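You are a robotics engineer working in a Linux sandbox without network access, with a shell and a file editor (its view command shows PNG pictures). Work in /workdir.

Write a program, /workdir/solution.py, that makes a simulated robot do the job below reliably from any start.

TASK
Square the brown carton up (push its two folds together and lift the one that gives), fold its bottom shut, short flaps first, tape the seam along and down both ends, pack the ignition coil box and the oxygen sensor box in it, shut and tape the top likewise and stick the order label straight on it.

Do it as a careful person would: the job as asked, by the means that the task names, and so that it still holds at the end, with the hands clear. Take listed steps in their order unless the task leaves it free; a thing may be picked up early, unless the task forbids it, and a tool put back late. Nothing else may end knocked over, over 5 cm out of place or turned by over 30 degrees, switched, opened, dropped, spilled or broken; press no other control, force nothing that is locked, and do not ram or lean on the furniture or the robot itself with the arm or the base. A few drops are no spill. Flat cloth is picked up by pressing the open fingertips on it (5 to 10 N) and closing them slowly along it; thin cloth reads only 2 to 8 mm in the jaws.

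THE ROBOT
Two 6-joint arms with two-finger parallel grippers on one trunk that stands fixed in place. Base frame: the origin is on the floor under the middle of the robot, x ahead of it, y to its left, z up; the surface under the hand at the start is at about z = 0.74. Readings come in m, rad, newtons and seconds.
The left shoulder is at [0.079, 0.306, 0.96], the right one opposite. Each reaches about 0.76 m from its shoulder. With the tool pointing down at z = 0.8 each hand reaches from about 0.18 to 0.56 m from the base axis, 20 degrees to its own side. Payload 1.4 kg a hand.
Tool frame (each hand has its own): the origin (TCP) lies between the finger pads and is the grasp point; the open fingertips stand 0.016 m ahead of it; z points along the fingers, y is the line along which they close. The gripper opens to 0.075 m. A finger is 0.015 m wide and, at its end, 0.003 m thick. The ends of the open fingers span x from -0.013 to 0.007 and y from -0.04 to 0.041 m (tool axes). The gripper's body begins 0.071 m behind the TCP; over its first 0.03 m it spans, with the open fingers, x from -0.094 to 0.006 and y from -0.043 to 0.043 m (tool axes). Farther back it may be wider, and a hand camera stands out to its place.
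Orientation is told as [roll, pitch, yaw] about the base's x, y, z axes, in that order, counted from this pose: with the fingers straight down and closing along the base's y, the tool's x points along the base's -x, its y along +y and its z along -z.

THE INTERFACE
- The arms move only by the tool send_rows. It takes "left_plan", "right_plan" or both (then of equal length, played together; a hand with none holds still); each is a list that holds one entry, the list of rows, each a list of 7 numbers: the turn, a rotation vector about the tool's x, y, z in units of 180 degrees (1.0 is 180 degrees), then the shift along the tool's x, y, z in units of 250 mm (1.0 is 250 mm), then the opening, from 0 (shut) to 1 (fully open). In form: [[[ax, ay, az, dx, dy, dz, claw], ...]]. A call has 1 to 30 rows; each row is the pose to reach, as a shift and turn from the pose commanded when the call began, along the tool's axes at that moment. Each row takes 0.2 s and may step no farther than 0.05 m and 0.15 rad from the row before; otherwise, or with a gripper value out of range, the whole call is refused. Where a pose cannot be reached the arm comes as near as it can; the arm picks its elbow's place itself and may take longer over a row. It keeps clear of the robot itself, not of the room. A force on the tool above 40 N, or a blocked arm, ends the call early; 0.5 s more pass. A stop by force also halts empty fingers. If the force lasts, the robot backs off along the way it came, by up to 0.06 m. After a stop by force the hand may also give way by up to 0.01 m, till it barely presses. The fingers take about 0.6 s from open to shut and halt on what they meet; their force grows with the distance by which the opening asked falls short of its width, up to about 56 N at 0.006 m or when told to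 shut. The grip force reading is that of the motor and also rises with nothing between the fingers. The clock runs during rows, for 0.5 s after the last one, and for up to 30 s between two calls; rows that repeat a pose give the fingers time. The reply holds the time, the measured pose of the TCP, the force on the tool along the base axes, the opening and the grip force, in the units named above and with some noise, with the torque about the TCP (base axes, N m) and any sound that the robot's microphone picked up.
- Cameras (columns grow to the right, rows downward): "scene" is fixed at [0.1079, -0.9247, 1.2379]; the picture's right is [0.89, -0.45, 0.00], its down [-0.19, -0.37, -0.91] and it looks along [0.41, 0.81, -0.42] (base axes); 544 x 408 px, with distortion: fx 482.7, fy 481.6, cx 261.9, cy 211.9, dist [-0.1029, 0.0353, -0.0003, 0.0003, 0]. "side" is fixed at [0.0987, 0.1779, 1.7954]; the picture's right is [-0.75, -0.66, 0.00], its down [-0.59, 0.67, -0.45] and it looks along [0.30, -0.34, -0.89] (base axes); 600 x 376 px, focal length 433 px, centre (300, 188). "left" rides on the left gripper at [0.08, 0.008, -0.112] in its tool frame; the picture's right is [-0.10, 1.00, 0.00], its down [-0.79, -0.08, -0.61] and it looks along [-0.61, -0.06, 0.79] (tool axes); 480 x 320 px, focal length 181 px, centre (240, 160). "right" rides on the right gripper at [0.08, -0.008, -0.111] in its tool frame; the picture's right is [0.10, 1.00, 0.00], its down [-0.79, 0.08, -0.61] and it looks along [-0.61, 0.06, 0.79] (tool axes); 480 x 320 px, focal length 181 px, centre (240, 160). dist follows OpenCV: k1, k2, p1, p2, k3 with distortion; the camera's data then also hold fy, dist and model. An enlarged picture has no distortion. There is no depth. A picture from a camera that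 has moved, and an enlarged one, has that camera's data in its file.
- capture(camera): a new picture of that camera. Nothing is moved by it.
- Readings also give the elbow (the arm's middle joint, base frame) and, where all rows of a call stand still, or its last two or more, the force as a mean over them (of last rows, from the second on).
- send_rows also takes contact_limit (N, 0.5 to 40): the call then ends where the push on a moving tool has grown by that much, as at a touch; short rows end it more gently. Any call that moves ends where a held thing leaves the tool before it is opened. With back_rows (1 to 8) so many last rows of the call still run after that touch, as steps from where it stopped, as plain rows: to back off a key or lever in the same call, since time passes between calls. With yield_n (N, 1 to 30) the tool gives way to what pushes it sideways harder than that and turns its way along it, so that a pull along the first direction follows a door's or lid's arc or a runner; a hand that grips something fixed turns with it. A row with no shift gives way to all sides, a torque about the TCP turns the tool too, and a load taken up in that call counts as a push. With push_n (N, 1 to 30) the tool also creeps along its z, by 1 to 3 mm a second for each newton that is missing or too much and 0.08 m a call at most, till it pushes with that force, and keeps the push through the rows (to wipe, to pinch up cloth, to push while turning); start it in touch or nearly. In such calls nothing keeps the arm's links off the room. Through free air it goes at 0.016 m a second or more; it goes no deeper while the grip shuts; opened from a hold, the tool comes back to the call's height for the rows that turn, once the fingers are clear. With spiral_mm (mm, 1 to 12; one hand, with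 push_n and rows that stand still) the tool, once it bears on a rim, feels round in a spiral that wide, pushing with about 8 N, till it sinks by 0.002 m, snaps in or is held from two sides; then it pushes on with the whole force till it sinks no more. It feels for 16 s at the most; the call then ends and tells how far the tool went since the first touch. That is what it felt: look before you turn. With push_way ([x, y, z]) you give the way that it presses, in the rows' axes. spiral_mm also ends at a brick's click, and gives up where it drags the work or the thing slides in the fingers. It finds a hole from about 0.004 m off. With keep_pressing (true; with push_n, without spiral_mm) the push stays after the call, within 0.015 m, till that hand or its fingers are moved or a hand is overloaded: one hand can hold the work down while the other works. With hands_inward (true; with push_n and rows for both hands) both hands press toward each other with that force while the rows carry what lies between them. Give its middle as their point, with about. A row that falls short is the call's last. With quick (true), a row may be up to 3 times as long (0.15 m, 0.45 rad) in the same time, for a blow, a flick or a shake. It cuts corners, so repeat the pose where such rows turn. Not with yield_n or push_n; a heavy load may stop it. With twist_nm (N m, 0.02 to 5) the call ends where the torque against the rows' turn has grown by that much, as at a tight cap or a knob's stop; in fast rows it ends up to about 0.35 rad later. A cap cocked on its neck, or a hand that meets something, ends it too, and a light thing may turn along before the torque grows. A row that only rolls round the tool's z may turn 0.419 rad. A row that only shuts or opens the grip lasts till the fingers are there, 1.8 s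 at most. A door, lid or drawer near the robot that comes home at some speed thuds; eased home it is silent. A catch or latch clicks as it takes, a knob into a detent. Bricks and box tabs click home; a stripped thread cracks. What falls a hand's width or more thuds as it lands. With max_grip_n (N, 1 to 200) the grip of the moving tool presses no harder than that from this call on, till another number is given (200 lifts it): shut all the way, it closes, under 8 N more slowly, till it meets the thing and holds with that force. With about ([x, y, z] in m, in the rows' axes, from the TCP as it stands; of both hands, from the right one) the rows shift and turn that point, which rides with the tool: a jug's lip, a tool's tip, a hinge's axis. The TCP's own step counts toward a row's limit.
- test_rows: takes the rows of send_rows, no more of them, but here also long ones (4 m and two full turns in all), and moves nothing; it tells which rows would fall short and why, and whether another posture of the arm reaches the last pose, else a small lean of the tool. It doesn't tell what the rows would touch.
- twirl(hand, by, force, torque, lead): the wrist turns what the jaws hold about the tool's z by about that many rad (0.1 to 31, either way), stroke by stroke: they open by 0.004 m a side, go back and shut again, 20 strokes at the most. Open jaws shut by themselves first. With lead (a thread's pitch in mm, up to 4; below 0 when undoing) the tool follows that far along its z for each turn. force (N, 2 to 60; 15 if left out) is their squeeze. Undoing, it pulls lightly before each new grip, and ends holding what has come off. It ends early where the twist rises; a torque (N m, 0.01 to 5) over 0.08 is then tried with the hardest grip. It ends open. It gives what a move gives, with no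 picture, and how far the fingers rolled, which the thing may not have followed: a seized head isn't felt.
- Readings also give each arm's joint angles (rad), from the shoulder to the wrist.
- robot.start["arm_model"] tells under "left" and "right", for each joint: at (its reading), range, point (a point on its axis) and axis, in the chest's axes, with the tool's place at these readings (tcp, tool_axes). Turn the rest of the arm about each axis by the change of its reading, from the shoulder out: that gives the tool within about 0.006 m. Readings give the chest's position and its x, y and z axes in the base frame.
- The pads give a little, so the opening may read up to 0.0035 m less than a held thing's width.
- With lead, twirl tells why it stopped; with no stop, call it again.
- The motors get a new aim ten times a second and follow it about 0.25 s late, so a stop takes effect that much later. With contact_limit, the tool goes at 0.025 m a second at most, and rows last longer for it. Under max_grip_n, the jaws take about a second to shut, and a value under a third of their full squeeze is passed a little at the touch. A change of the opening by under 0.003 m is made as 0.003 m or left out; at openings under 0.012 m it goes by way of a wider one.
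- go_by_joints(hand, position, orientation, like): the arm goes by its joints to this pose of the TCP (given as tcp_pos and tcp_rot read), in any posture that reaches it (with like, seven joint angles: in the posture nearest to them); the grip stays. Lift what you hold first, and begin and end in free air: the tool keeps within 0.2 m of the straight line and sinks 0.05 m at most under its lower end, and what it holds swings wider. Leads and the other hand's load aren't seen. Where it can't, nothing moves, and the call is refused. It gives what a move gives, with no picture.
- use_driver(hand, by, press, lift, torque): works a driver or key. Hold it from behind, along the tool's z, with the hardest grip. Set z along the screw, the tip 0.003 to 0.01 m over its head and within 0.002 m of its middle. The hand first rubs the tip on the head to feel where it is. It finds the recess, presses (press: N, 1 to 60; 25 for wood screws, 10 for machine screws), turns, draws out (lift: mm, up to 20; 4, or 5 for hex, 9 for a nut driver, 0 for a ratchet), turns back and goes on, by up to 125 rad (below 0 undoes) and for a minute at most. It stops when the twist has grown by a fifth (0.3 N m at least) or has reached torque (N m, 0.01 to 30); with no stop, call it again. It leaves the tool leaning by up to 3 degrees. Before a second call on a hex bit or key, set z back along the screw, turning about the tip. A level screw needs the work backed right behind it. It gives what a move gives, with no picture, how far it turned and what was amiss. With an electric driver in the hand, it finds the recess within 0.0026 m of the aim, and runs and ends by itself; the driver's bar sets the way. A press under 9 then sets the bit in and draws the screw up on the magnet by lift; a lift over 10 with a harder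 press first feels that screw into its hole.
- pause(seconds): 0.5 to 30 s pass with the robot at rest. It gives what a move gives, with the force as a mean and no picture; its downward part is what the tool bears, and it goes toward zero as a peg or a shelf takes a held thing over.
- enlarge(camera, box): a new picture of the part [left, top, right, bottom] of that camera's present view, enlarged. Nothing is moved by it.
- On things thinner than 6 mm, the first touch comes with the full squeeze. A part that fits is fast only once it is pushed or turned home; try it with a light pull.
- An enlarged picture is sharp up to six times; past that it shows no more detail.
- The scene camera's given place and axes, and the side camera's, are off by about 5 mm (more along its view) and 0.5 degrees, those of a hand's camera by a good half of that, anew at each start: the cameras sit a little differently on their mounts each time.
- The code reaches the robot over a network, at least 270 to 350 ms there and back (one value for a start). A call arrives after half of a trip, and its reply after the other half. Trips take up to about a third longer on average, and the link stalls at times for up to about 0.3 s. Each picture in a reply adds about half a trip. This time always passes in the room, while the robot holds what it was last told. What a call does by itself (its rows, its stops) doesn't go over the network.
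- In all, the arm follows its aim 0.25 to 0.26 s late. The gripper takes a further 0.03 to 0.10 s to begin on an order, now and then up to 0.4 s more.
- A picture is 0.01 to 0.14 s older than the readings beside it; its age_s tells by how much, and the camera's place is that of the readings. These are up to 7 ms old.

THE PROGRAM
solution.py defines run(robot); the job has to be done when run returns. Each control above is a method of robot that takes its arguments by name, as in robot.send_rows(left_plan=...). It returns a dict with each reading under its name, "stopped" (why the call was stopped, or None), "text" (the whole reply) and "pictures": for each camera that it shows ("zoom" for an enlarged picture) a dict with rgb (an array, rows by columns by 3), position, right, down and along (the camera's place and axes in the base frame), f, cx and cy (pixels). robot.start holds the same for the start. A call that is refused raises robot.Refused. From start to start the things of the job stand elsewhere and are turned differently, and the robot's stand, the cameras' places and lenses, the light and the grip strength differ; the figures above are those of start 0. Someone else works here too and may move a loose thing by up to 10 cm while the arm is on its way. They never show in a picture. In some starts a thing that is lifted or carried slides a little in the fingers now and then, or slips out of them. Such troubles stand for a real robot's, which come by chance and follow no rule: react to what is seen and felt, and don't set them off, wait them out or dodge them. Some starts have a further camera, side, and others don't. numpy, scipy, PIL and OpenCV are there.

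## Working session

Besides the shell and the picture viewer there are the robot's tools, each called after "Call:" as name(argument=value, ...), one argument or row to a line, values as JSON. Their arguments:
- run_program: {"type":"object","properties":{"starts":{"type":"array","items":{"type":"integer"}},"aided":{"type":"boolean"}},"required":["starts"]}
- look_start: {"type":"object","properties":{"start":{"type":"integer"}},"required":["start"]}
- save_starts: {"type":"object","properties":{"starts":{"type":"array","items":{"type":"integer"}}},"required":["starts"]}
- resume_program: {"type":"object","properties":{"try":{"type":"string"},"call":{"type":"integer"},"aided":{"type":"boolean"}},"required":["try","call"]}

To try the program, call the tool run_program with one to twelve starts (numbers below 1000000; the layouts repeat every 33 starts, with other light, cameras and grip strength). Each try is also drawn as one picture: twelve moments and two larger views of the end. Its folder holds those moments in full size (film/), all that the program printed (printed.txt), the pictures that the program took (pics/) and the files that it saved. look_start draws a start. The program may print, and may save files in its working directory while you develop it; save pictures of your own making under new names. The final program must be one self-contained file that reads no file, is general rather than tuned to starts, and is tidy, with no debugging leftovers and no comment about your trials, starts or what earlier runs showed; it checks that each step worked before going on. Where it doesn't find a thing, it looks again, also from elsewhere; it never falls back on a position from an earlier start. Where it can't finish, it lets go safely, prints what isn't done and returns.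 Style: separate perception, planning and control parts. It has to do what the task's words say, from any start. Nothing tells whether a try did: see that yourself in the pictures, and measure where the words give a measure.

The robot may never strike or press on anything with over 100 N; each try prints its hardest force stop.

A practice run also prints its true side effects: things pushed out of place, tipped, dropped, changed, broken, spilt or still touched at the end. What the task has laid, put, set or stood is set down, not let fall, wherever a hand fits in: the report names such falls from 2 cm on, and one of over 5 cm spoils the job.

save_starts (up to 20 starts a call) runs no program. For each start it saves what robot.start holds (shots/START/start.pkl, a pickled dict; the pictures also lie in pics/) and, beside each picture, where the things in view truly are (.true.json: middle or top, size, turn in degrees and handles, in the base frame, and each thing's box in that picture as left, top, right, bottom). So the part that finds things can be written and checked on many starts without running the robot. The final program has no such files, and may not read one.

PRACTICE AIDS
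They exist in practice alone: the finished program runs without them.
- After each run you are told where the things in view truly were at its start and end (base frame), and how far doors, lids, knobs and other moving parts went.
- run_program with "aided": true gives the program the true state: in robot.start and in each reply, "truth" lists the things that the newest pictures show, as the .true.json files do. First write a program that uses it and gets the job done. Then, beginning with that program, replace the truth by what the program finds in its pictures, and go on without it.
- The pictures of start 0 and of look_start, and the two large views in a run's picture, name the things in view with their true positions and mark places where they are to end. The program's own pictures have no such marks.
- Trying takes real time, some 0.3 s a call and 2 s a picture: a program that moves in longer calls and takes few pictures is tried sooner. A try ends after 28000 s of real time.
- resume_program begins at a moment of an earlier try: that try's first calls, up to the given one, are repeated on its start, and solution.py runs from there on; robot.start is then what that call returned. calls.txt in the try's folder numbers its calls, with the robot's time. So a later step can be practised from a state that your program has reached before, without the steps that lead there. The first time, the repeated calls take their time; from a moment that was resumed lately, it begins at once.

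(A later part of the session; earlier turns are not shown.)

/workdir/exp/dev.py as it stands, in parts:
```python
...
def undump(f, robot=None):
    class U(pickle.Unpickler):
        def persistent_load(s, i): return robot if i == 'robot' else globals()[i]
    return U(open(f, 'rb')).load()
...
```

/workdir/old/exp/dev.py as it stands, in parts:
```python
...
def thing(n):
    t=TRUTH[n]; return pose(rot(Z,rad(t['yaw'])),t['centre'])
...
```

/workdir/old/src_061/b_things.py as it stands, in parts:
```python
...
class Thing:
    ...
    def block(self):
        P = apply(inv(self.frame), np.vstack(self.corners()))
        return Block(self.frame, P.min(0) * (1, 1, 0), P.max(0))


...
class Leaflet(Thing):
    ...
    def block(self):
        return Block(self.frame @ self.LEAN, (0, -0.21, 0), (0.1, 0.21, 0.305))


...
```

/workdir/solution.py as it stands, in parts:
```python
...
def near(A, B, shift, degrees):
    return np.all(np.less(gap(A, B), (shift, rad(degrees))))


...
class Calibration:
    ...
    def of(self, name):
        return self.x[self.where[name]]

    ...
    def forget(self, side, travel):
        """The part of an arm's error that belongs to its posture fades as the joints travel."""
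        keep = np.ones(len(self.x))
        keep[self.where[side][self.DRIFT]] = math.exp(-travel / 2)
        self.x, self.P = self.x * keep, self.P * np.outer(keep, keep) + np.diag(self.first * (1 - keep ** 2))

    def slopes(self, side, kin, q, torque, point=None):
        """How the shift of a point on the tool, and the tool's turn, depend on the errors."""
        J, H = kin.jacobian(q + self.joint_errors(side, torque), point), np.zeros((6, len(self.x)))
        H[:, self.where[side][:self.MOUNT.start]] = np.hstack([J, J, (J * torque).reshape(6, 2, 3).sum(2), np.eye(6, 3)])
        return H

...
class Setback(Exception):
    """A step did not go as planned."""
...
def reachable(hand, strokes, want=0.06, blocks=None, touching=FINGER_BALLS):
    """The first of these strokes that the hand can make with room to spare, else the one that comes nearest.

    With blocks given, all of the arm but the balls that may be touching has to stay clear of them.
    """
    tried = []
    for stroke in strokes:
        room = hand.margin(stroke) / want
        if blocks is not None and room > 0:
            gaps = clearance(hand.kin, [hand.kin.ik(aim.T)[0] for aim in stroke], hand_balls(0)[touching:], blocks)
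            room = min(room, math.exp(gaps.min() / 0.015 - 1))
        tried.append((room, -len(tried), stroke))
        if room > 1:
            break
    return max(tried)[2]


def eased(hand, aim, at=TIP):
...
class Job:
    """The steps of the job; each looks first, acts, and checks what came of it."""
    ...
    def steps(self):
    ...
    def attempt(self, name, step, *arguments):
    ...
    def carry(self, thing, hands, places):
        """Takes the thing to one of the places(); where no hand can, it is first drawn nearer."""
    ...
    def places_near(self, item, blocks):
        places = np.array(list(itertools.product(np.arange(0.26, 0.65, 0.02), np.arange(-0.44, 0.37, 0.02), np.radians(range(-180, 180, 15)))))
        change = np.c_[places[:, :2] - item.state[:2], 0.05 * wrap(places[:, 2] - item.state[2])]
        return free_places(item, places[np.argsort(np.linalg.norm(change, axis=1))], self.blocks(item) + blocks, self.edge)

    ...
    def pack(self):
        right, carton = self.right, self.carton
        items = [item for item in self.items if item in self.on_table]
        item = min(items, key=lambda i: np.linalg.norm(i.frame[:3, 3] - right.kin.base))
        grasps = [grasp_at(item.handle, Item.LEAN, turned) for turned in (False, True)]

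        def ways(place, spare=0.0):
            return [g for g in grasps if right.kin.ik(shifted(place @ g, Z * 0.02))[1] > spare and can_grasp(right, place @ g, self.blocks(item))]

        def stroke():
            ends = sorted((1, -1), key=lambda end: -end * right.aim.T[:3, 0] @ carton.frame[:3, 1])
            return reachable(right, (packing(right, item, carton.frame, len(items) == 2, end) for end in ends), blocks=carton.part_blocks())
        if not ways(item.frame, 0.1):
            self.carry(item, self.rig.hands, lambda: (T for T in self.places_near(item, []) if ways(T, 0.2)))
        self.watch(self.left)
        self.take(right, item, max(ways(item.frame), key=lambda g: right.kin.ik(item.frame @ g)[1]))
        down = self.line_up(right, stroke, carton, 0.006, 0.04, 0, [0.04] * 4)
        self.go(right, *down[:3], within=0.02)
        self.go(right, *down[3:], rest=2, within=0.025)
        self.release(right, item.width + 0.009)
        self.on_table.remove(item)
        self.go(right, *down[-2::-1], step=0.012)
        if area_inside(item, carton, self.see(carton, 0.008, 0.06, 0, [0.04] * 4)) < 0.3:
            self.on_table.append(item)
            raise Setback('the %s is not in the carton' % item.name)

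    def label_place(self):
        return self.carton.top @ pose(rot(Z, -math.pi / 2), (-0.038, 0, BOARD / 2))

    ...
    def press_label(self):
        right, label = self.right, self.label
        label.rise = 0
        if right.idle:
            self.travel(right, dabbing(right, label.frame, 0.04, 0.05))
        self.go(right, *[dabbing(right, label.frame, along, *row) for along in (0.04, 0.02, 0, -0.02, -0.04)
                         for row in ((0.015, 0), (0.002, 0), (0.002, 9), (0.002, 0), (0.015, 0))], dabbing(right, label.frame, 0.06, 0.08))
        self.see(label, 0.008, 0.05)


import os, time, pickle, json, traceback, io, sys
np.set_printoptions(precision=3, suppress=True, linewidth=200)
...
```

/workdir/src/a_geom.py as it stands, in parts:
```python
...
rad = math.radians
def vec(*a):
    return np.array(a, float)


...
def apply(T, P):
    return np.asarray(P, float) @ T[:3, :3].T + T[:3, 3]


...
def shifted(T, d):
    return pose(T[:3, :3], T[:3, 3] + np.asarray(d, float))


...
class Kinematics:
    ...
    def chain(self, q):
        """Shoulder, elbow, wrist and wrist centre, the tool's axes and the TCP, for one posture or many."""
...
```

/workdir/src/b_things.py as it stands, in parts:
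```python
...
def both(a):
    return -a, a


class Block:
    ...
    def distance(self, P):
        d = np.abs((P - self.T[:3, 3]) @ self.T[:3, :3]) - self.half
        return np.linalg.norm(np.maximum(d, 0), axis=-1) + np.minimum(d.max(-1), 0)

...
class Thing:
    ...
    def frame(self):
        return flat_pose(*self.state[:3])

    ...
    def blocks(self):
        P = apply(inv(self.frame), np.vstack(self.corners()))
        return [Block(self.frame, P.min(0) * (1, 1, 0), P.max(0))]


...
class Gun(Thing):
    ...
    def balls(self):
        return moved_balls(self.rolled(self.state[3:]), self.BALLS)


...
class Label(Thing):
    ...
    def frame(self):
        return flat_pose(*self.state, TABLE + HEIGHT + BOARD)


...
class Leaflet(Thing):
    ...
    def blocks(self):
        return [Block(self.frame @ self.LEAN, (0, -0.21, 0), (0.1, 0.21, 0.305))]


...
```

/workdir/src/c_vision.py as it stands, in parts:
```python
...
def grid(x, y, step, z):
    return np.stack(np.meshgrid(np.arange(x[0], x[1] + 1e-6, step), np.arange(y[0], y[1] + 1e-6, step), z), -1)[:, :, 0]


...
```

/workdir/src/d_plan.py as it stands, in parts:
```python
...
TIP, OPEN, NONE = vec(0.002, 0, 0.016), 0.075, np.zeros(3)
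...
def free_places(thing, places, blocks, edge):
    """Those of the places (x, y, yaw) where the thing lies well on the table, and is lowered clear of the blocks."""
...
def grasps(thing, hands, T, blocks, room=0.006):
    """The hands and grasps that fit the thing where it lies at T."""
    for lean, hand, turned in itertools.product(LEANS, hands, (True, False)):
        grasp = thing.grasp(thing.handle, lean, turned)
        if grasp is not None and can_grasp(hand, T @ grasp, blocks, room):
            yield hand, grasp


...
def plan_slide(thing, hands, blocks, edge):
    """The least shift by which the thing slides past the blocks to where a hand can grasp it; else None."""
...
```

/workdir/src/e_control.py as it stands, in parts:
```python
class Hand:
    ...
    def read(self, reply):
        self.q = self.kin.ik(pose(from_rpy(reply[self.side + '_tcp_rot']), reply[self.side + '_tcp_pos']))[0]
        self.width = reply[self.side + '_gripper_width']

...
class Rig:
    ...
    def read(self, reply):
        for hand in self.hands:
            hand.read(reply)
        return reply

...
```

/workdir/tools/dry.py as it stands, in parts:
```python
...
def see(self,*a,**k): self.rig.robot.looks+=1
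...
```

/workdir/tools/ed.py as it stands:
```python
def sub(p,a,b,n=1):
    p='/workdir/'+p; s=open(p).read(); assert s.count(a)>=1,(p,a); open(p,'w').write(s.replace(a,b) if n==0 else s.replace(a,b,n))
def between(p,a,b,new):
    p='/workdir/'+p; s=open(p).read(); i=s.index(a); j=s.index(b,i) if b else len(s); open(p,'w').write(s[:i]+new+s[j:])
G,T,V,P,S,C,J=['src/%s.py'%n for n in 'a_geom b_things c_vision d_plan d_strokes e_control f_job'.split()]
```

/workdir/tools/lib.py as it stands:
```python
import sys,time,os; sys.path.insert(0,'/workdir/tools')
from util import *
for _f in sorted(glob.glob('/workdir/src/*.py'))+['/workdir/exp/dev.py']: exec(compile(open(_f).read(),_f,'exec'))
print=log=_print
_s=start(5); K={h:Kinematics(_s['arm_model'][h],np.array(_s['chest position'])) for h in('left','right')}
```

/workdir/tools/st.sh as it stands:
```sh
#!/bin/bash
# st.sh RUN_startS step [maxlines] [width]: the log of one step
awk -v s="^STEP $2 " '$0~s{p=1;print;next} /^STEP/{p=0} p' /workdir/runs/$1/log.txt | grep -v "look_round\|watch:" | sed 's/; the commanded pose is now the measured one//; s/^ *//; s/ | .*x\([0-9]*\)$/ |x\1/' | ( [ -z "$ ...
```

```bash
cd /workdir && sed -n 1,75p src/b_things.py; cat > /tmp/h.py <<'E'
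exec(open('/workdir/tools/lib.py').read())
job=undump('/workdir/runs/072_start176/s04.pkl')[0]
g=job.gun; g.state=vec(.617,-.366,rad(115.8),0,0); job.carton.state[:4]=.411,-.197,rad(-2.6),rad(2.3); job.leaflet.state[:3]=.629,-.25,rad(19.7)
P=apply(g.frame,g.balls[:,:3])
for t in job.on_table:
    if t is not g: print(t.name,[(b.distance(P)-g.balls[:,3]).min().round(3) for b in t.blocks()])
print(plan_slide(g,[job.right],job.blocks(g),job.edge))
E
python3 /tmp/h.py
```

```text
TABLE = 0.74


def flat_pose(x, y, yaw, z=TABLE):
    return pose(rot(Z, yaw), (x, y, z))


def yaw_of(T):
    return math.atan2(T[1, 0], T[0, 0])


def grasp_at(point, lean, turned=False):
    """The tool's pose in a thing's frame: jaws across it, and fingers that lean toward the camera's side."""
    return pose(rot(Z, math.pi * turned) @ rot(Y, -rad(lean)) @ tool_axes(-Z, X), point)


class Prism:
    """A convex part of one colour: an outline in x and y, between two heights."""

    def __init__(self, outline, low, high, colour):
        ring, n = np.array(outline, float), len(outline)
        self.colour = colour
        self.corners = np.vstack([np.c_[ring, np.full(n, z)] for z in (low, high)])
        side = np.roll(ring, -1, 0) - ring
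        normals = np.c_[side[:, 1], -side[:, 0], np.zeros(n)] / np.linalg.norm(side, axis=1)[:, None]
        self.normals = np.vstack([normals, -Z, Z])
        self.offsets = np.r_[(normals[:, :2] * ring).sum(1), -low, high]
        self.edges = [e for i in range(n) for e in ((i, (i + 1) % n, i, n), (n + i, n + (i + 1) % n, i, n + 1), (i, n + i, (i - 1) % n, i))]

    def hit(self, origin, rays):
        """The distance at which each ray enters the part, and the normal there."""
        slope = rays @ self.normals.T
        with np.errstate(divide='ignore', invalid='ignore'):
            t = (self.offsets - self.normals @ origin) / slope
        near = np.where(slope < 0, t, -np.inf)
        enter, leave = near.max(1), np.where(slope >= 0, t, np.inf).min(1)
        return np.where((enter < leave) & (enter > 0), enter, np.inf), self.normals[near.argmax(1)]


def slab(x, y, z, colour):
    return Prism([(x[0], y[0]), (x[1], y[0]), (x[1], y[1]), (x[0], y[1])], *z, colour)


def disc(centre, radius, z, colour):
    a = np.arange(20) * math.pi / 10
    return Prism(np.c_[np.cos(a), np.sin(a)] * radius * 1.008 + centre[:2], *z, colour)


def both(a):
    return -a, a


class Block:
    """A box that the arms have to keep clear of, and that hides what is behind it."""

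    def __init__(self, T, low, high):
        low, high = vec(*low), vec(*high)
        self.T, self.half = pose(T[:3, :3], apply(T, (low + high) / 2)), (high - low) / 2

    def distance(self, P):
        d = np.abs((P - self.T[:3, 3]) @ self.T[:3, :3]) - self.half
        return np.linalg.norm(np.maximum(d, 0), axis=-1) + np.minimum(d.max(-1), 0)

    def depth(self, eye, rays):
        return slab(*map(both, self.half), 'grey').hit(apply(inv(self.T), eye), rays @ self.T[:3, :3])[0]


TRUNK = [Block(np.eye(4), (-0.3, -0.43, 0.79), (0.17, 0.43, 0.856)), Block(np.eye(4), (-0.09, -0.04, 0), (-0.01, 0.04, 1.6))]
BEYOND = Block(np.eye(4), (0.25, 0.47, 0), (1, 1, 1))


class Thing:
    """Parts at a place on the table; the state begins with x, y and yaw."""
carton [np.float64(0.007)]
ignition coil box [np.float64(0.441)]
oxygen sensor box [np.float64(0.398)]
order label [np.float64(0.428), np.float64(0.398)]
leaflet [np.float64(-0.001)]
None
```

View /workdir/runs/072_start176/m018.jpg

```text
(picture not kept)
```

```bash
cd /workdir && cp -r src old/src_072 && cat > /tmp/e.py <<'E'
exec(open('/workdir/tools/ed.py').read())
between(P,'def plan_slide(','def plan_drag(','''def plan_slide(thing, hands, blocks, edge):
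    """The shift that slides the thing past the blocks to where a hand can grasp it, or to a corner of such a way; else None."""
    def room(start, end):
        P = apply(thing.frame, thing.balls[:, :3]) + np.linspace(start, end, 9)[:, None]
        return min((block.distance(P) - thing.balls[:, 3]).min() for block in blocks)

    def in_reach(shift):
        return all(any(grasps(thing, hands, shifted(thing.frame, d), blocks, 0.015)) for d in (shift, 0.75 * shift))
    shifts = sorted(grid(both(0.32), both(0.32), 0.02, 0).reshape(-1, 3), key=np.linalg.norm)[9:]
    shifts = [T[:3, 3] - thing.frame[:3, 3] for T in free_places(thing, thing.state[:3] + shifts, blocks, edge)]
    least = min(0, room(NONE, NONE) - 0.004)
    legs = [shift for shift in shifts if room(NONE, shift) >= least]
    corners = (leg for goal in itertools.islice(filter(in_reach, shifts), 30) for leg in legs if room(leg, goal) > 0.015)
    return next(itertools.chain(filter(in_reach, legs), corners), None)


''')
E
python3 /tmp/e.py && grep -c "def plan_drag" src/d_plan.py && cat > /tmp/h.py <<'E'
exec(open('/workdir/tools/lib.py').read())
for n,x,y,yaw,s in [(167,659,-352,118,0),(173,655,-397,116,0),(176,617,-366,115,0),(182,632,-479,100,0),(188,690,-476,128,0),(171,591,-186,-171,0)]:
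    job=undump('/workdir/runs/072_start%d/s04.pkl'%n)[0]
    g=job.gun; g.state=vec(x/1e3,y/1e3,rad(yaw),0,0)
    if n==176: job.carton.state[:4]=.411,-.197,rad(-2.6),rad(2.3); job.leaflet.state[:3]=.629,-.25,rad(19.7)
    for k in range(2):
        t0=time.time(); r=plan_slide(g,[job.right],job.blocks(g),job.edge)
        print(n,r,'%.1f'%(time.time()-t0))
        if r is None: break
        g.state[:2]+=r[:2]
        if any(grasps(g,[job.right],g.frame,job.blocks(g))): print('  graspable'); break
E
python3 /tmp/h.py; tools/st.sh 072_start169 4 400 | grep -A40 "744 -308" | cut -c1-200 | tail -30
```

```text
1
167 [-0.18 -0.22  0.  ] 0.3
  graspable
173 [-0.18 -0.18  0.  ] 0.3
  graspable
176 [ 0.  -0.2  0. ] 0.4
176 [-0.18 -0.02  0.  ] 0.5
  graspable
182 [-0.24 -0.2   0.  ] 0.5
  graspable
188 [ 0.   -0.08  0.  ] 0.7
188 [-0.24 -0.02  0.  ] 0.5
  graspable
171 [ 0.  -0.3  0. ] 0.2
171 [-0.04  0.    0.  ] 0.4
  graspable
m57 ok leaflet [732 -160] [5.3] |x3
. 445 c206 push:1869 |r [723 -267 891] e[1 2 3] F[-4 -0 0] w0.0 lw=2
m58 ok gun [744 -299] [91.8 -90.0 -21.7] E[0 9] 7 t56 |x1
. 456 c211 push:1871 |r [665 -264 891] e[-2 -1 -7] F[5 0 0] w0.0
. 459 c212 see_moved:1864 |r [508 -297 1027] e[1 -0 -3] F[2 1 1] w74.9
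m59 NO gun [672 -296] [113.5 -180.0 -4.0] E[-72 12] 29 t56 |x2
m60 NO gun [751 -312] [75.0 0.0 0.0] E[7 -4] -10 t56 |x5
m61 ok gun [738 -307] [89.7 -90.0 -20.2] E[-6 1] 5 t56 |x1
m62 NO gun [694 -262] [-30.0 -90.0 48.0] E[-50 46] -115 t56 |x2
m63 NO gun [760 -311] [105.0 -180.0 -4.0] E[16 -3] 20 t56 |x2
. 468 c216 push:1869 |r [717 -273 889] e[0 -1 1] F[-4 -0 -0] w0.0 lw=2
m64 ok gun [751 -296] [89.2 -90.0 -21.7] E[7 12] 4 t56 |x1
. 480 c220 push:1871 |r [672 -260 889] e[-2 -0 -9] F[-2 0 -1] w0.0 lw=2
. 482 c221 see_moved:1864 |r [509 -293 1029] e[-2 -1 -2] F[2 0 1] w74.9 lw=2
m65 NO gun [678 -289] [110.9 -180.0 -4.0] E[-66 19] 26 t56 |x2
m66 NO gun [741 -309] [75.0 0.0 0.0] E[-3 -1] -10 t56 |x12
m67 ok gun [743 -307] [89.6 -90.0 -21.6] E[-1 1] 5 t56 |x2
m68 NO gun [697 -262] [-30.0 -90.0 48.0] E[-47 46] -115 t56 |x9
m69 NO gun [760 -298] [105.0 -180.0 -4.0] E[16 10] 20 t56 |x1
. 491 c225 push:1869 |r [719 -272 894] e[-2 -1 6] F[-3 0 -1] w0.0 lw=2
m70 ok gun [749 -297] [90.6 -90.0 -21.8] E[5 11] 6 t56 |x1
. 503 c229 push:1871 |r [670 -263 892] e[-1 -1 -6] F[6 1 1] w0.0 lw=2
. 505 c230 see_moved:1864 |r [509 -294 1028] e[-1 -0 -3] F[2 -1 1] w74.9 lw=2
m71 NO gun [676 -292] [112.5 -180.0 -4.0] E[-68 16] 27 t56 |x3
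m72 ok gun [742 -310] [78.4 -0.0 -0.0] E[-2 -2] -7 t56 |x1
m73 ok gun [738 -307] [89.3 -90.0 -20.2] E[-6 1] 4 t56 |x1
m74 NO gun [694 -262] [-30.0 -90.0 48.0] E[-50 46] -115 t56 |x4
m75 NO gun [760 -298] [105.0 -180.0 -4.0] E[16 10] 20 t56 |x3
. 516 c234 push:1869 |r [742 -274 839] e[0 -0 3] F[-4 0 1] w0.0
m76 NO gun [742 -310] [78.4 -0.0 -0.0] E[-2 -2] -7 t56 |x2
```

```bash
cd /workdir && cat src/a_geom.py | head -30; python3 - <<'E'
import re,glob
s=''.join(open(f).read() for f in sorted(glob.glob('src/*.py')))
names=set(re.findall(r'def (\w+)',s))|set(re.findall(r'class (\w+)',s))|set(re.findall(r'\b([A-Z][A-Z_]+)\b',s))|set(re.findall(r'self\.(\w+)',s))
for n in sorted(names):
    if len(re.findall(r'\b%s\b'%n,s))<2: print('unused',n)
print(max(map(len,s.split('\n'))), sum(len(l)>140 for l in s.split('\n')), s.count('#'))
E
cat src/*.py > /tmp/all.py; python3 -m pyflakes /tmp/all.py; python3 -m pycodestyle --max-line-length=150 /tmp/all.py 2>&1 | head; sed -n 75,135p src/b_things.py; sed -n 197,342p src/b_things.py
```

```text
import contextlib
import itertools
import math

import numpy as np
import cv2
from scipy.spatial.transform import Rotation
from scipy.linalg import block_diag
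from scipy.spatial.distance import cdist

DOWN = np.diag([-1.0, 1.0, -1.0])
X, Y, Z = np.eye(3)
rad = math.radians


def vec(*a):
    return np.array(a, float)


def unit(v):
    v = np.asarray(v, float)
    return v / np.linalg.norm(v)


def rot(axis, angle):
    return Rotation.from_rotvec(unit(axis) * angle).as_matrix()


def rotvec(R):
    return Rotation.from_matrix(R).as_rotvec()
unused FLAT
unused INTER_LINEAR
unused INTER_NEAREST
unused Job
unused ON_TAIL
unused UPSIDE_DOWN
unused ZYX
unused attempt
unused forget
157 21 0
python3.13: No module named pycodestyle
    """Parts at a place on the table; the state begins with x, y and yaw."""
    yaws, play, home, former = range(-75, 76, 15), (), None, None

    def __init__(self, name, parts, state=(0, 0, 0)):
        self.name, self.parts, self.state = name, parts, vec(*state)

    def poses(self, state):
        return [flat_pose(*state)] * len(self.parts)

    def spread(self, shift, turn):
        return [shift, shift, turn]

    def shapes(self):
        return [self.state]

    @property
    def frame(self):
        return flat_pose(*self.state[:3])

    def put(self, T):
        self.state = np.r_[T[:2, 3], yaw_of(T), self.state[3:]]

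    def note_home(self):
        self.home = self.state if self.home is None else self.home

    def corners(self):
        return [apply(T, part.corners) for T, part in zip(self.poses(self.state), self.parts)]

    def patch(self):
        """The corners of what shows as one patch of the first part's colour."""
        return self.corners()[0]

    def agrees(self, found, sought):
        """Whether enough was found of each part's outline."""
        return found.sum() > 0.5 * sought.sum() + 3

    def grasp(self, point, lean, turned):
        return grasp_at(point, lean, turned)

    def part_blocks(self):
        return [Block(T, part.corners.min(0), part.corners.max(0)) for T, part in zip(self.poses(self.state), self.parts)]

    def blocks(self):
        P = apply(inv(self.frame), np.vstack(self.corners()))
        return [Block(self.frame, P.min(0) * (1, 1, 0), P.max(0))]


class Item(Thing):
    LEAN = 10
    yaws = range(-90, 90, 15)

    def __init__(self, name, size, colour, weight):
        super().__init__(name, [slab(both(size[0] / 2), both(size[1] / 2), (0, size[2]), colour)])
        self.size, self.width, self.weight, self.squeeze = size, size[1], weight, 25
        self.middle, self.handle = vec(0, 0, size[2] / 2), vec(0, 0, size[2] - 0.009)
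        self.ends = [vec(x, 0, size[2]) for x in both(size[0] / 2 - 0.008)]
        self.tops = [vec(x * size[0], 0, size[2]) for x in (0, -0.3, 0.3)]
        self.balls = np.array([(x, 0, size[2] / 2, 0.62 * size[1]) for x in np.linspace(*both(size[0] / 2 - 0.018), 5)])


class Gun(Thing):
    def balls(self):
        return moved_balls(self.rolled(self.state[3:]), self.BALLS)


class Feeder(Thing):
    """The label, whose near end juts out, and the feeder on which it lies."""
    HEIGHT, blocks = 0.075, Thing.part_blocks

    def __init__(self):
        super().__init__('order label', [label_part(self.HEIGHT), slab((-0.018, 0.092), both(0.06), (0, self.HEIGHT - 0.001), 'grey')])


def label_part(height):
    return slab(both(0.05), both(0.032), (height, height + 0.0004), 'white')


class Label(Thing):
    """The label on the carton; rise is the slope toward its near end while the jaws still hold that."""
    rise = 0

    def __init__(self):
        super().__init__('order label', [label_part(0)])

    def poses(self, state):
        return [flat_pose(*state, TABLE + HEIGHT + BOARD + 0.04 * self.rise) @ pose(rot(Y, self.rise), 0)]

    @property
    def frame(self):
        return flat_pose(*self.state, TABLE + HEIGHT + BOARD)


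class Held(Thing):
    """A hand's load; the state is its shift and turn about the TCP."""
    SLIP = vec(0.002, 0, 0.002, 0, rad(4), 0)

    def __init__(self, hand):
        super().__init__(hand.load.name, hand.load.parts, [0] * 6)
        self.hand, self.tool = hand, hand.pose
        slip = np.kron(np.eye(2), self.tool[:3, :3]) * self.SLIP
        self.slip = slip @ slip.T

    def poses(self, state):
        return [nudged(self.tool, state) @ inv(self.hand.grasp)] * len(self.parts)

    @property
    def seat(self):
        return inv(self.poses(self.state)[0]) @ self.hand.pose


class Leaflet(Thing):
    """A sheet that leans back from the middle of its lower edge."""
    LEAN = pose(rot(Y, rad(30)), 0)
    yaws = range(-30, 31, 10)

    def __init__(self):
        super().__init__('leaflet', [slab((0, 0.001), both(0.21), (0, 0.305), 'white')])

    def poses(self, state):
        return [flat_pose(*state) @ self.LEAN]

    def blocks(self):
        return [Block(self.frame @ self.LEAN, (0, -0.21, 0), (0.1, 0.21, 0.305))]


LENGTH, WIDTH, HEIGHT, FLAP, BOARD = 0.21, 0.15, 0.101, 0.075, 0.0035
FRONT, RIGHT, BACK, LEFT = range(4)


def panels(opening, first, second):
    """Poses of the four walls and of the flaps at both ends, about the middle of the tube, whose axis is z.

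    The long walls run along y. In a wall's frame y points outward; in a flap's frame z runs from its crease.
    """
    across = vec(math.sin(opening), -math.cos(opening), 0) * WIDTH / 2
    folds = [-across + Y * LENGTH / 2, -across - Y * LENGTH / 2, across - Y * LENGTH / 2, across + Y * LENGTH / 2]
    walls, flaps = [], [[], []]
    for i in range(4):
        along = unit(folds[i] - folds[(i + 1) % 4])
        out = np.cross(Z, along)
        walls.append(pose(np.column_stack([along, out, Z]), (folds[i] + folds[(i + 1) % 4]) / 2 + out * BOARD / 2))
        for end, sign, angles in ((0, 1, first), (1, -1, second)):
            c, s = math.cos(angles[i]), math.sin(angles[i])
            hinge = np.array([[sign, 0, 0], [0, c, -s], [0, sign * s, sign * c]])
            flaps[end].append(walls[i] @ pose(hinge, Z * sign * (HEIGHT / 2 - BOARD * (i % 2))))
    return walls + flaps[0] + flaps[1]


class Carton(Thing):
    """State: x, y, yaw, the tube's opening angle, and the angles of the front, right, back and left flap at work."""
    LYING, BOTTOM_UP, ON_SIDE, UPRIGHT = range(4)
    LOOSE = 0.2
    yaws = range(-75, 91, 15)

    def __init__(self):
        spans = [LENGTH / 2, WIDTH / 2] * 2
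        walls = [slab(both(w), both(BOARD / 2), both(HEIGHT / 2 - BOARD * (i % 2)), 'brown') for i, w in enumerate(spans)]
        flaps = [slab(both(w - 0.003), both(BOARD / 2), (0, FLAP), 'brown') for w in spans]
        super().__init__('carton', walls + flaps * 2, (0, 0, 0, rad(2), 0, 0, 0, 0))
        self.stance, self.taped = self.LYING, False

    def expect(self, stance, place):
        self.former = self.stance, self.taped, self.state
        self.put(place)
        self.stance, self.taped, self.state[4:] = stance, False, 0

    def body(self, state):
        """The frame of the tube; the flaps at work are at its +z end."""
        if self.stance in (self.LYING, self.ON_SIDE):
            middle = vec(0, -WIDTH / 2 * (math.cos(state[3]) - 1), BOARD + WIDTH / 2 * math.sin(state[3]))
            return flat_pose(*state[:3]) @ pose(np.column_stack([Z, Y, -X]), middle)
        return flat_pose(*state[:3], TABLE + HEIGHT / 2 + (FLAP if self.stance == self.BOTTOM_UP else BOARD / 2))

    def poses(self, state):
        body = self.body(state)
        return [body @ T for T in panels(state[3], state[4:], [math.pi / 2 * (self.stance >= self.ON_SIDE)] * 4)]

    def spread(self, shift, turn, opening=0.0, flaps=(0, 0, 0, 0)):
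        return [shift, shift, turn, opening, *flaps]

    @property
    def play(self):
        """How far the opening and the flaps may have changed unseen."""
        return 0.1, [self.LOOSE * (self.stance in (self.BOTTOM_UP, self.UPRIGHT) and not self.taped)] * 4

    def shapes(self):
        openings = [a for a in (2, 25, 45, 65, 85) if self.stance == self.LYING and abs(a - self.opening) > 8]
        return [self.state] + [np.r_[self.state[:3], rad(a), self.state[4:]] for a in openings]

    def patch(self):
        return np.vstack(self.corners())

    @property
    def opening(self):
        return math.degrees(self.state[3])

    @property
    def flaps(self):
        return np.degrees(self.state[4:])

    @property
    def top(self):
        return self.body(self.state) @ pose(np.eye(3), Z * HEIGHT / 2)

    def crease(self, side):
        """The frame at the middle of a flap's crease, with x pointing into the tube."""
        return self.poses(self.state)[side] @ pose(rot(Z, -math.pi / 2), Z * (HEIGHT / 2 - BOARD * (side % 2)))
python3.13: No module named pyflakes
```

```bash
cd /workdir && grep -n "^def \|^class " src/c_vision.py | tr '\n' ' ' | cut -c1-1800; sed -n '/^class Eyes/,$p' src/c_vision.py
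```

```text
3:def ramp_up(v, low, high): 7:def sample(image, U): 15:def grid(x, y, step, z): 19:class Picture: 96:def first_hit(picture, U, parts, poses): 105:class Edges: 164:def settle(J, evidence, prior, mean, starts, widths): 183:def fit(things, spreads, pictures, doubt): 229:def swing(thing, index, pictures): 238:def likely_places(thing, pictures, count=3): 250:def search(thing, pictures): 274:def table_edge(pictures, things): 295:def tape_contrast(carton, pictures): 307:def area_inside(item, carton, pictures): 315:class Calibration: 369:class Eyes: 
class Eyes:
    """Takes pictures, finds the things in them and keeps the calibration up to date."""

    def __init__(self, robot, hands, calibration):
        self.robot, self.hands, self.calibration = robot, {hand.side: hand for hand in hands}, calibration
        self.first = {name: Picture(data, name) for name, data in robot.start['pictures'].items()}
        self.mounts = {side: inv(hand.kin.fk(hand.q)) @ self.first[side].told for side, hand in self.hands.items()}
        self.fixed = [name for name in self.first if name not in self.hands]
        self.greys = {name: [] for name in self.first}

    def place(self, picture, blocks):
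        """Sets the camera's pose, and marks what the robot and the blocks hide."""
        hand = self.hands.get(picture.camera)
        picture.arm = hand and (hand.kin, hand.kin.ik(picture.told @ inv(self.mounts[hand.side]))[0], hand.torque)
        self.calibration.aim(picture)
        balls = []
        for other in self.hands.values():
            P, r = arm_balls(other.kin, other.kin.ik(other.pose)[0][None], hand_balls(other.width))
            balls.append(np.c_[P[0], r][:-3] if other is hand else np.c_[P[0], r + 0.01])
        picture.hide(np.vstack(balls), [*TRUNK, *blocks])
        return picture

    def preview(self, camera, blocks):
        """A stand-in for the picture that the camera would take now."""
        picture, hand = self.first[camera], self.hands.get(camera)
        if hand:
            picture.told = hand.kin.fk(hand.q) @ self.mounts[camera]
        return self.place(picture, blocks)

    def picture(self, camera, blocks=()):
        picture = self.place(Picture(self.robot.capture(camera=camera)['pictures'][camera], camera), blocks)
        self.greys[camera] += picture.table_colour()
        greys = self.greys[camera] or [(np.median(picture.light), 0.05, 0.01)]
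        picture.grey = np.median(greys, 0)
        picture.grey[0] += np.clip(greys[-1][0] - picture.grey[0], -0.15, 0.1)
        return picture

    def pictures(self, thing, blocks, most=3):
        """New pictures from the cameras that have the best view of the thing."""
        def worth(camera):
            return Edges(self.preview(camera, blocks), thing.parts, thing.poses(thing.state)).outline.sum()
        worths = {camera: worth(camera) for camera in self.first}
        cameras = [*self.hands, *sorted(self.fixed, key=worths.get, reverse=True)]
        return [self.picture(camera, blocks) for camera in [c for c in cameras if worths[c] >= 0.3 * max(worths.values())][:most]]

    def aim(self, pictures):
        return np.vstack([self.calibration.aim(picture) for picture in pictures])

    def doubt(self, thing, pictures):
        """How the poses of the cameras, and of the thing if it is held, depend on the errors; and their covariance."""
        H, slip = self.aim(pictures), 0
        if isinstance(thing, Held):
            hand, slip = thing.hand, np.pad(thing.slip, (0, len(H)))
            H = np.vstack([self.calibration.slopes(hand.side, hand.kin, hand.q, hand.torque), H])
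        return H, self.calibration.doubt(H) + slip

    def match(self, things, spreads, pictures):
        """Fits the things to the pictures, without those that disagree; gives the share of the outline found, or 0."""
        states, pictures = [thing.state for thing in things], list(pictures)
        owners = np.repeat(things, [len(thing.parts) for thing in things])
        while pictures:
            H, doubt = self.doubt(things[-1], pictures)
            twists, covariance, (found, sought) = fit(things, spreads, pictures, doubt)
            by_picture = (found.sum(0) + 4) / (sought.sum(0) + 6)
            if by_picture.min() > 0.5 and all(thing.agrees(found[owners == thing].sum(1), sought[owners == thing].sum(1)) for thing in things):
                self.calibration.learn(H, doubt, twists, covariance[-len(H):, -len(H):])
                return found.sum() / sought.sum()
            for thing, state in zip(things, states):
                thing.state = state
            if by_picture.max() < 0.75:
                break
            del pictures[by_picture.argmin()]
        return 0

    def follow(self, thing, spread, pictures):
        """Fits a thing that is about where it is thought to be; flaps in doubt are tried at all angles."""
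        state, loose = thing.state, [i for i in range(4, len(spread)) if spread[i] >= Carton.LOOSE and isinstance(thing, Carton)]
        if loose:
            fit([thing], [spread], pictures, self.doubt(thing, pictures)[1])
            for index in loose:
                swing(thing, index, pictures)
        found = self.match([thing], [spread], pictures)
        thing.state = thing.state if found else state
        return found

    def searches(self, thing, pictures):
        """Searches the whole table for the thing, in each shape that it may have."""
        for thing.state in thing.shapes():
            self.aim(pictures)
            search(thing, pictures)
            yield self.follow(thing, thing.spread(0.015, 0.15, *thing.play), pictures)

    def best_of(self, thing, fits):
        """Goes through the fits till one is good, and keeps what the best one has found and learnt."""
        calibration = self.calibration
        results = [(0, dict(vars(thing)), calibration.x, calibration.P)]
        for found in fits:
            results.append((found, dict(vars(thing)), calibration.x, calibration.P))
            calibration.x, calibration.P = results[0][2:]
            if found > 0.8:
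                break
        found, findings, calibration.x, calibration.P = max(results, key=lambda result: result[0])
        vars(thing).update(findings)
        return found

    def find(self, thing, pictures):
        return self.best_of(thing, self.searches(thing, pictures))

    def settle_stance(self, carton, spread, pictures):
        """Decides whether the carton has come into its new stance or is still in the former one."""
        def fits():
            former, carton.former = carton.former, None
            yield self.follow(carton, spread, pictures)
            yield from self.searches(carton, pictures)
            carton.stance, carton.taped, carton.state = former
            yield from self.searches(carton, pictures)
        return self.best_of(carton, fits())

    def locate(self, thing, spread, pictures):
        if thing.former:
            return self.settle_stance(thing, spread, pictures)
        return self.follow(thing, spread, pictures) or self.find(thing, pictures)
```

```bash
cd /workdir && grep -n -B1 -A6 "def forget" src/*.py; cat tools/ed.py; grep -n "max(\|min(" src/c_vision.py | grep -v "\.max(\|\.min(" | cut -c1-170; awk 'length>140 {print FILENAME": "FNR": "length}' src/*.py | tr '\n' ' '
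```

```text
src/c_vision.py-337-
src/c_vision.py:338:    def forget(self, side, travel):
src/c_vision.py-339-        """The part of an arm's error that belongs to its posture fades as the joints travel."""
src/c_vision.py-340-        keep = np.ones(len(self.x))
src/c_vision.py-341-        keep[self.where[side][self.DRIFT]] = math.exp(-travel / 2)
src/c_vision.py-342-        self.x, self.P = self.x * keep, self.P * np.outer(keep, keep) + np.diag(self.first * (1 - keep ** 2))
src/c_vision.py-343-
src/c_vision.py-344-    def slopes(self, side, kin, q, torque, point=None):
def sub(p,a,b,n=1):
    p='/workdir/'+p; s=open(p).read(); assert s.count(a)>=1,(p,a); open(p,'w').write(s.replace(a,b) if n==0 else s.replace(a,b,n))
def between(p,a,b,new):
    p='/workdir/'+p; s=open(p).read(); i=s.index(a); j=s.index(b,i) if b else len(s); open(p,'w').write(s[:i]+new+s[j:])
G,T,V,P,S,C,J=['src/%s.py'%n for n in 'a_geom b_things c_vision d_plan d_strokes e_control f_job'.split()]
101:    index, each = depth.argmin(0), np.arange(len(U))
117:                    count = int(min(np.linalg.norm(sweep) * picture.focal[0] / 6, np.linalg.norm(B - A) / 0.007) + 0.5)
168:    trust = min(0.6, 120 / max(len(J), 1))
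176:            weight = trust * m / (m + 0.3 + 0.1 * width) / max(width / 2, 0.8) ** 2
180:    return starts[score.argmax()], information[score.argmax()]
213:        reach = int(min(110, 8 + 3 * widths[0] + 2.5 * scatter * np.median(np.linalg.norm(J @ root, axis=1))))
234:        return (np.minimum(hits, 0.4) @ (-0.25, -0.15, 1, -0.15, -0.25) - 0.06).sum() - 4 * min(abs(angle - thing.state[index]) / 0.3, 1), state
235:    thing.state = max(map(agreement, np.radians(np.arange(-8, 96, 4))), key=lambda result: result[0])[1]
269:                state[:2] += shifts[score.argmax(), 0, :2]
291:    i, j = np.unravel_index((support * (1 + 3 * depths[:, None])).argmax(), support.shape)
412:        return [self.picture(camera, blocks) for camera in [c for c in cameras if worths[c] >= 0.3 * max(worths.values())][:most]]
440:            del pictures[by_picture.argmin()]
470:        found, findings, calibration.x, calibration.P = max(results, key=lambda result: result[0])
src/c_vision.py: 91: 152 src/c_vision.py: 234: 144 src/c_vision.py: 303: 142 src/c_vision.py: 433: 143 src/d_plan.py: 23: 149 src/d_plan.py: 173: 143 src/d_plan.py: 236: 153 src/d_strokes.py: 74: 154 src/d_strokes.py: 75: 149 src/d_strokes.py: 152: 147 src/d_strokes.py: 183: 149 src/d_strokes.py: 186: 141 src/f_job.py: 21: 145 src/f_job.py: 111: 154 src/f_job.py: 169: 142 src/f_job.py: 274: 146 src/f_job.py: 301: 148 src/f_job.py: 311: 143 src/f_job.py: 512: 148 src/f_job.py: 529: 157 src/f_job.py: 567: 146 
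```

```bash
cd /workdir && sed -n '/^class Calibration/,/^class Eyes/p' src/c_vision.py
```

```text
class Calibration:
    """A Kalman filter for how far the arms and the cameras truly lie from their readings."""
    OFFSET, DRIFT, FLEX, BASE, MOUNT = slice(0, 6), slice(6, 12), slice(12, 14), slice(14, 17), slice(17, 23)
    ARM_DOUBT = [rad(1.8)] * 6 + [rad(0.15)] * 6 + [0.0003, 0.0015] + [0.005] * 3 + [0.002] * 3 + [rad(0.3)] * 3
    CAMERA_DOUBT = [0.006] * 3 + [rad(0.5)] * 3
    NOISE = [0.0007] * 3 + [rad(0.12)] * 3
    GIVE = vec(0.0012, 0.007)

    def __init__(self):
        self.where = {'left': np.arange(23), 'right': 23 + np.arange(23), 'scene': 46 + np.arange(6), 'side': 52 + np.arange(6)}
        self.first = np.square(self.ARM_DOUBT * 2 + self.CAMERA_DOUBT * 2)
        self.x, self.P = 0 * self.first, np.diag(self.first)

    def of(self, name):
        return self.x[self.where[name]]

    def joint_errors(self, side, torque):
        x = self.of(side)
        return x[self.OFFSET] + x[self.DRIFT] + np.repeat(self.GIVE + x[self.FLEX], 3) * torque

    def base_error(self, side):
        return self.of(side)[self.BASE]

    def forget(self, side, travel):
        """The part of an arm's error that belongs to its posture fades as the joints travel."""
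        keep = np.ones(len(self.x))
        keep[self.where[side][self.DRIFT]] = math.exp(-travel / 2)
        self.x, self.P = self.x * keep, self.P * np.outer(keep, keep) + np.diag(self.first * (1 - keep ** 2))

    def slopes(self, side, kin, q, torque, point=None):
        """How the shift of a point on the tool, and the tool's turn, depend on the errors."""
        J, H = kin.jacobian(q + self.joint_errors(side, torque), point), np.zeros((6, len(self.x)))
        H[:, self.where[side][:self.MOUNT.start]] = np.hstack([J, J, (J * torque).reshape(6, 2, 3).sum(2), np.eye(6, 3)])
        return H

    def aim(self, picture):
        """Gives the picture its camera's likeliest pose, and tells how that depends on the errors."""
        x, T, H = self.of(picture.camera), picture.told, np.zeros((6, len(self.x)))
        if picture.arm:
            kin, q, torque = picture.arm
            T = shifted(kin.fk(q + self.joint_errors(picture.camera, torque)) @ inv(kin.fk(q)) @ T, x[self.BASE])
            H = self.slopes(picture.camera, *picture.arm, T[:3, 3])
        axes = H[:, self.where[picture.camera][-6:]] = np.kron(np.eye(2), T[:3, :3] if picture.arm else np.eye(3))
        picture.T = nudged(T, axes @ x[-6:])
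        return H

    def doubt(self, H):
        return H @ self.P @ H.T + np.diag(np.square(self.NOISE * (len(H) // 6)))

    def learn(self, H, doubt, twists, covariance):
        gain = self.P @ H.T @ np.linalg.inv(doubt)
        self.x, self.P = self.x + gain @ twists, self.P + gain @ (covariance - doubt) @ gain.T


class Eyes:
```

```bash
cd /workdir && grep -n "forget" old/src_*/*.py | grep -v "def forget" | cut -c1-170; diff old/src_071/e_control.py src/e_control.py
```

```text
6c6
<     FRICTION = np.radians((0.16, 0.48, 0.4, 0.34, 0.32, 0.2))
---
>     FRICTION = np.radians((0.18, 0.6, 0.38, 0.3, 0.32, 0.26))
12c12
<         self.trim, self.lag = np.zeros(6), np.zeros(6)
---
>         self.lag = np.zeros(6)
24c24
<         return self.kin.weight(self.q) - self.STIFFNESS * (self.ordered - self.trim - self.lag - self.q)
---
>         return self.kin.weight(self.q) - self.STIFFNESS * (self.ordered - self.lag - self.q)
47c47
<         order = reading + effort / self.STIFFNESS + self.trim
---
>         order = reading + effort / self.STIFFNESS
147c147
<         """Goes round the blocks and the other arm to a goal in free air, and notes there how the arm sags."""
---
>         """Goes round the blocks and the other arm to a goal in free air."""
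156d155
<         hand.trim = np.clip(hand.trim + np.clip(hand.wanted - hand.q, -0.02, 0.02), -0.04, 0.04)
```

```bash
cd /workdir && cat > /tmp/e.py <<'E'
exec(open('/workdir/tools/ed.py').read())
between(V,'    OFFSET, DRIFT','    CAMERA_DOUBT','''    OFFSET, FLEX, BASE = slice(0, 6), slice(6, 8), slice(8, 11)
    ARM_DOUBT = [rad(1.8)] * 6 + [0.0003, 0.0015] + [0.005] * 3 + [0.002] * 3 + [rad(0.3)] * 3
''')
between(V,"        self.where = {'left'",'    def of(','''        self.where = {'left': np.arange(17), 'right': 17 + np.arange(17), 'scene': 34 + np.arange(6), 'side': 40 + np.arange(6)}
        self.x, self.P = np.zeros(46), np.diag(np.square(self.ARM_DOUBT * 2 + self.CAMERA_DOUBT * 2))

''')
sub(V,'x[self.OFFSET] + x[self.DRIFT] +','x[self.OFFSET] +')
between(V,'    def forget(','    def slopes(','')
sub(V,'[:self.MOUNT.start]','[:self.BASE.stop]')
sub(V,'"""A Kalman filter for how far the arms and the cameras truly lie from their readings."""','''"""A Kalman filter for how far the arms and the cameras truly lie from their readings.

    An arm has joint offsets, two compliances and a shift of its base; each camera has a shift and a turn on its mount.
    """''')
sub(P,'''        if room > 1:
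            break
    return max(tried)[2]''','''        if room > 1:
            break
    if not tried:
        raise Setback('the %s hand has no way to do that' % hand.side)
    return max(tried)[2]''')
sub(J,'''        if not ways(item.frame, 0.1):
            self.carry(item, self.rig.hands, lambda: (T for T in self.places_near(item, []) if ways(T, 0.2)))
''','''        if not ways(item.frame, 0.1):
            self.carry(item, self.rig.hands, lambda: (T for T in self.places_near(item, []) if ways(T, 0.2)))
        if not ways(item.frame):
            raise Setback('the right hand cannot take the %s' % item.name)
''')
sub(J,'''        self.see(label, 0.008, 0.05)
''','''        self.see(label, 0.008, 0.05)
        if not near(label.frame, self.label_place(), 0.03, 8):
            print('Not done: the label has stuck askew')
''')
def head(f,text):
    s=open(f).read().lstrip('\n'); open(f,'w').write('\n\n# '+'-'*118+'\n# '+text+'\n# '+'-'*118+'\n\n'+('\n' if s.startswith(('def','class')) else '')+s)
head(T,'Models of the things'); head(V,'Perception'); head(P,'Planning: ways, grasps and places'); head(S,'Planning: the strokes of the job'); head(C,'Control'); head(J,'The job')
sub(G,'import contextlib\n','''"""Erects a carton, tapes its bottom, packs two boxes in it, tapes its top and labels it."""
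import contextlib
''')
sub(G,'import numpy as np\nimport cv2\nfrom scipy.spatial.transform import Rotation\nfrom scipy.linalg import block_diag\nfrom scipy.spatial.distance import cdist\n\n','import cv2\nimport numpy as np\nfrom scipy.linalg import block_diag\nfrom scipy.spatial.distance import cdist\nfrom scipy.spatial.transform import Rotation\n\n# '+'-'*118+'\n# Geometry and kinematics\n# '+'-'*118+'\n\n')
E
python3 /tmp/e.py; cat > exp/final.py <<'E'


def run(robot):
    job = Job(robot)
    undone = [name for name, *_ in itertools.dropwhile(lambda step: job.attempt(*step), job.steps())]
    if len(undone) > 1 and job.gun.home is not None and all(hand.idle for hand in job.rig.hands):
        undone = undone[:-1] if job.attempt(*job.steps()[-1]) else undone
    print('Not done: ' + ', '.join(undone) if undone else 'The carton is packed, taped and labelled.')
E
cat > tools/final.sh <<'E'
#!/bin/bash
cd /workdir; cat src/*.py exp/final.py > solution.py; python3 -m py_compile solution.py; wc solution.py; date
E
chmod +x tools/final.sh; tools/final.sh; export OMP_NUM_THREADS=1; (python3 tools/dry.py 13 > /tmp/a.txt 2>&1 &); python3 tools/dry.py 5; sleep 3; cat /tmp/a.txt
```

```text
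  2327  13852 116173 solution.py
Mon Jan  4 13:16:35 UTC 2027
5 0.415  273 calls 55 looks 984 s cpu 32 | 
13 0.415  265 calls 53 looks 972 s cpu 30 | 2 make_room obstl=0.006 (1s)
```

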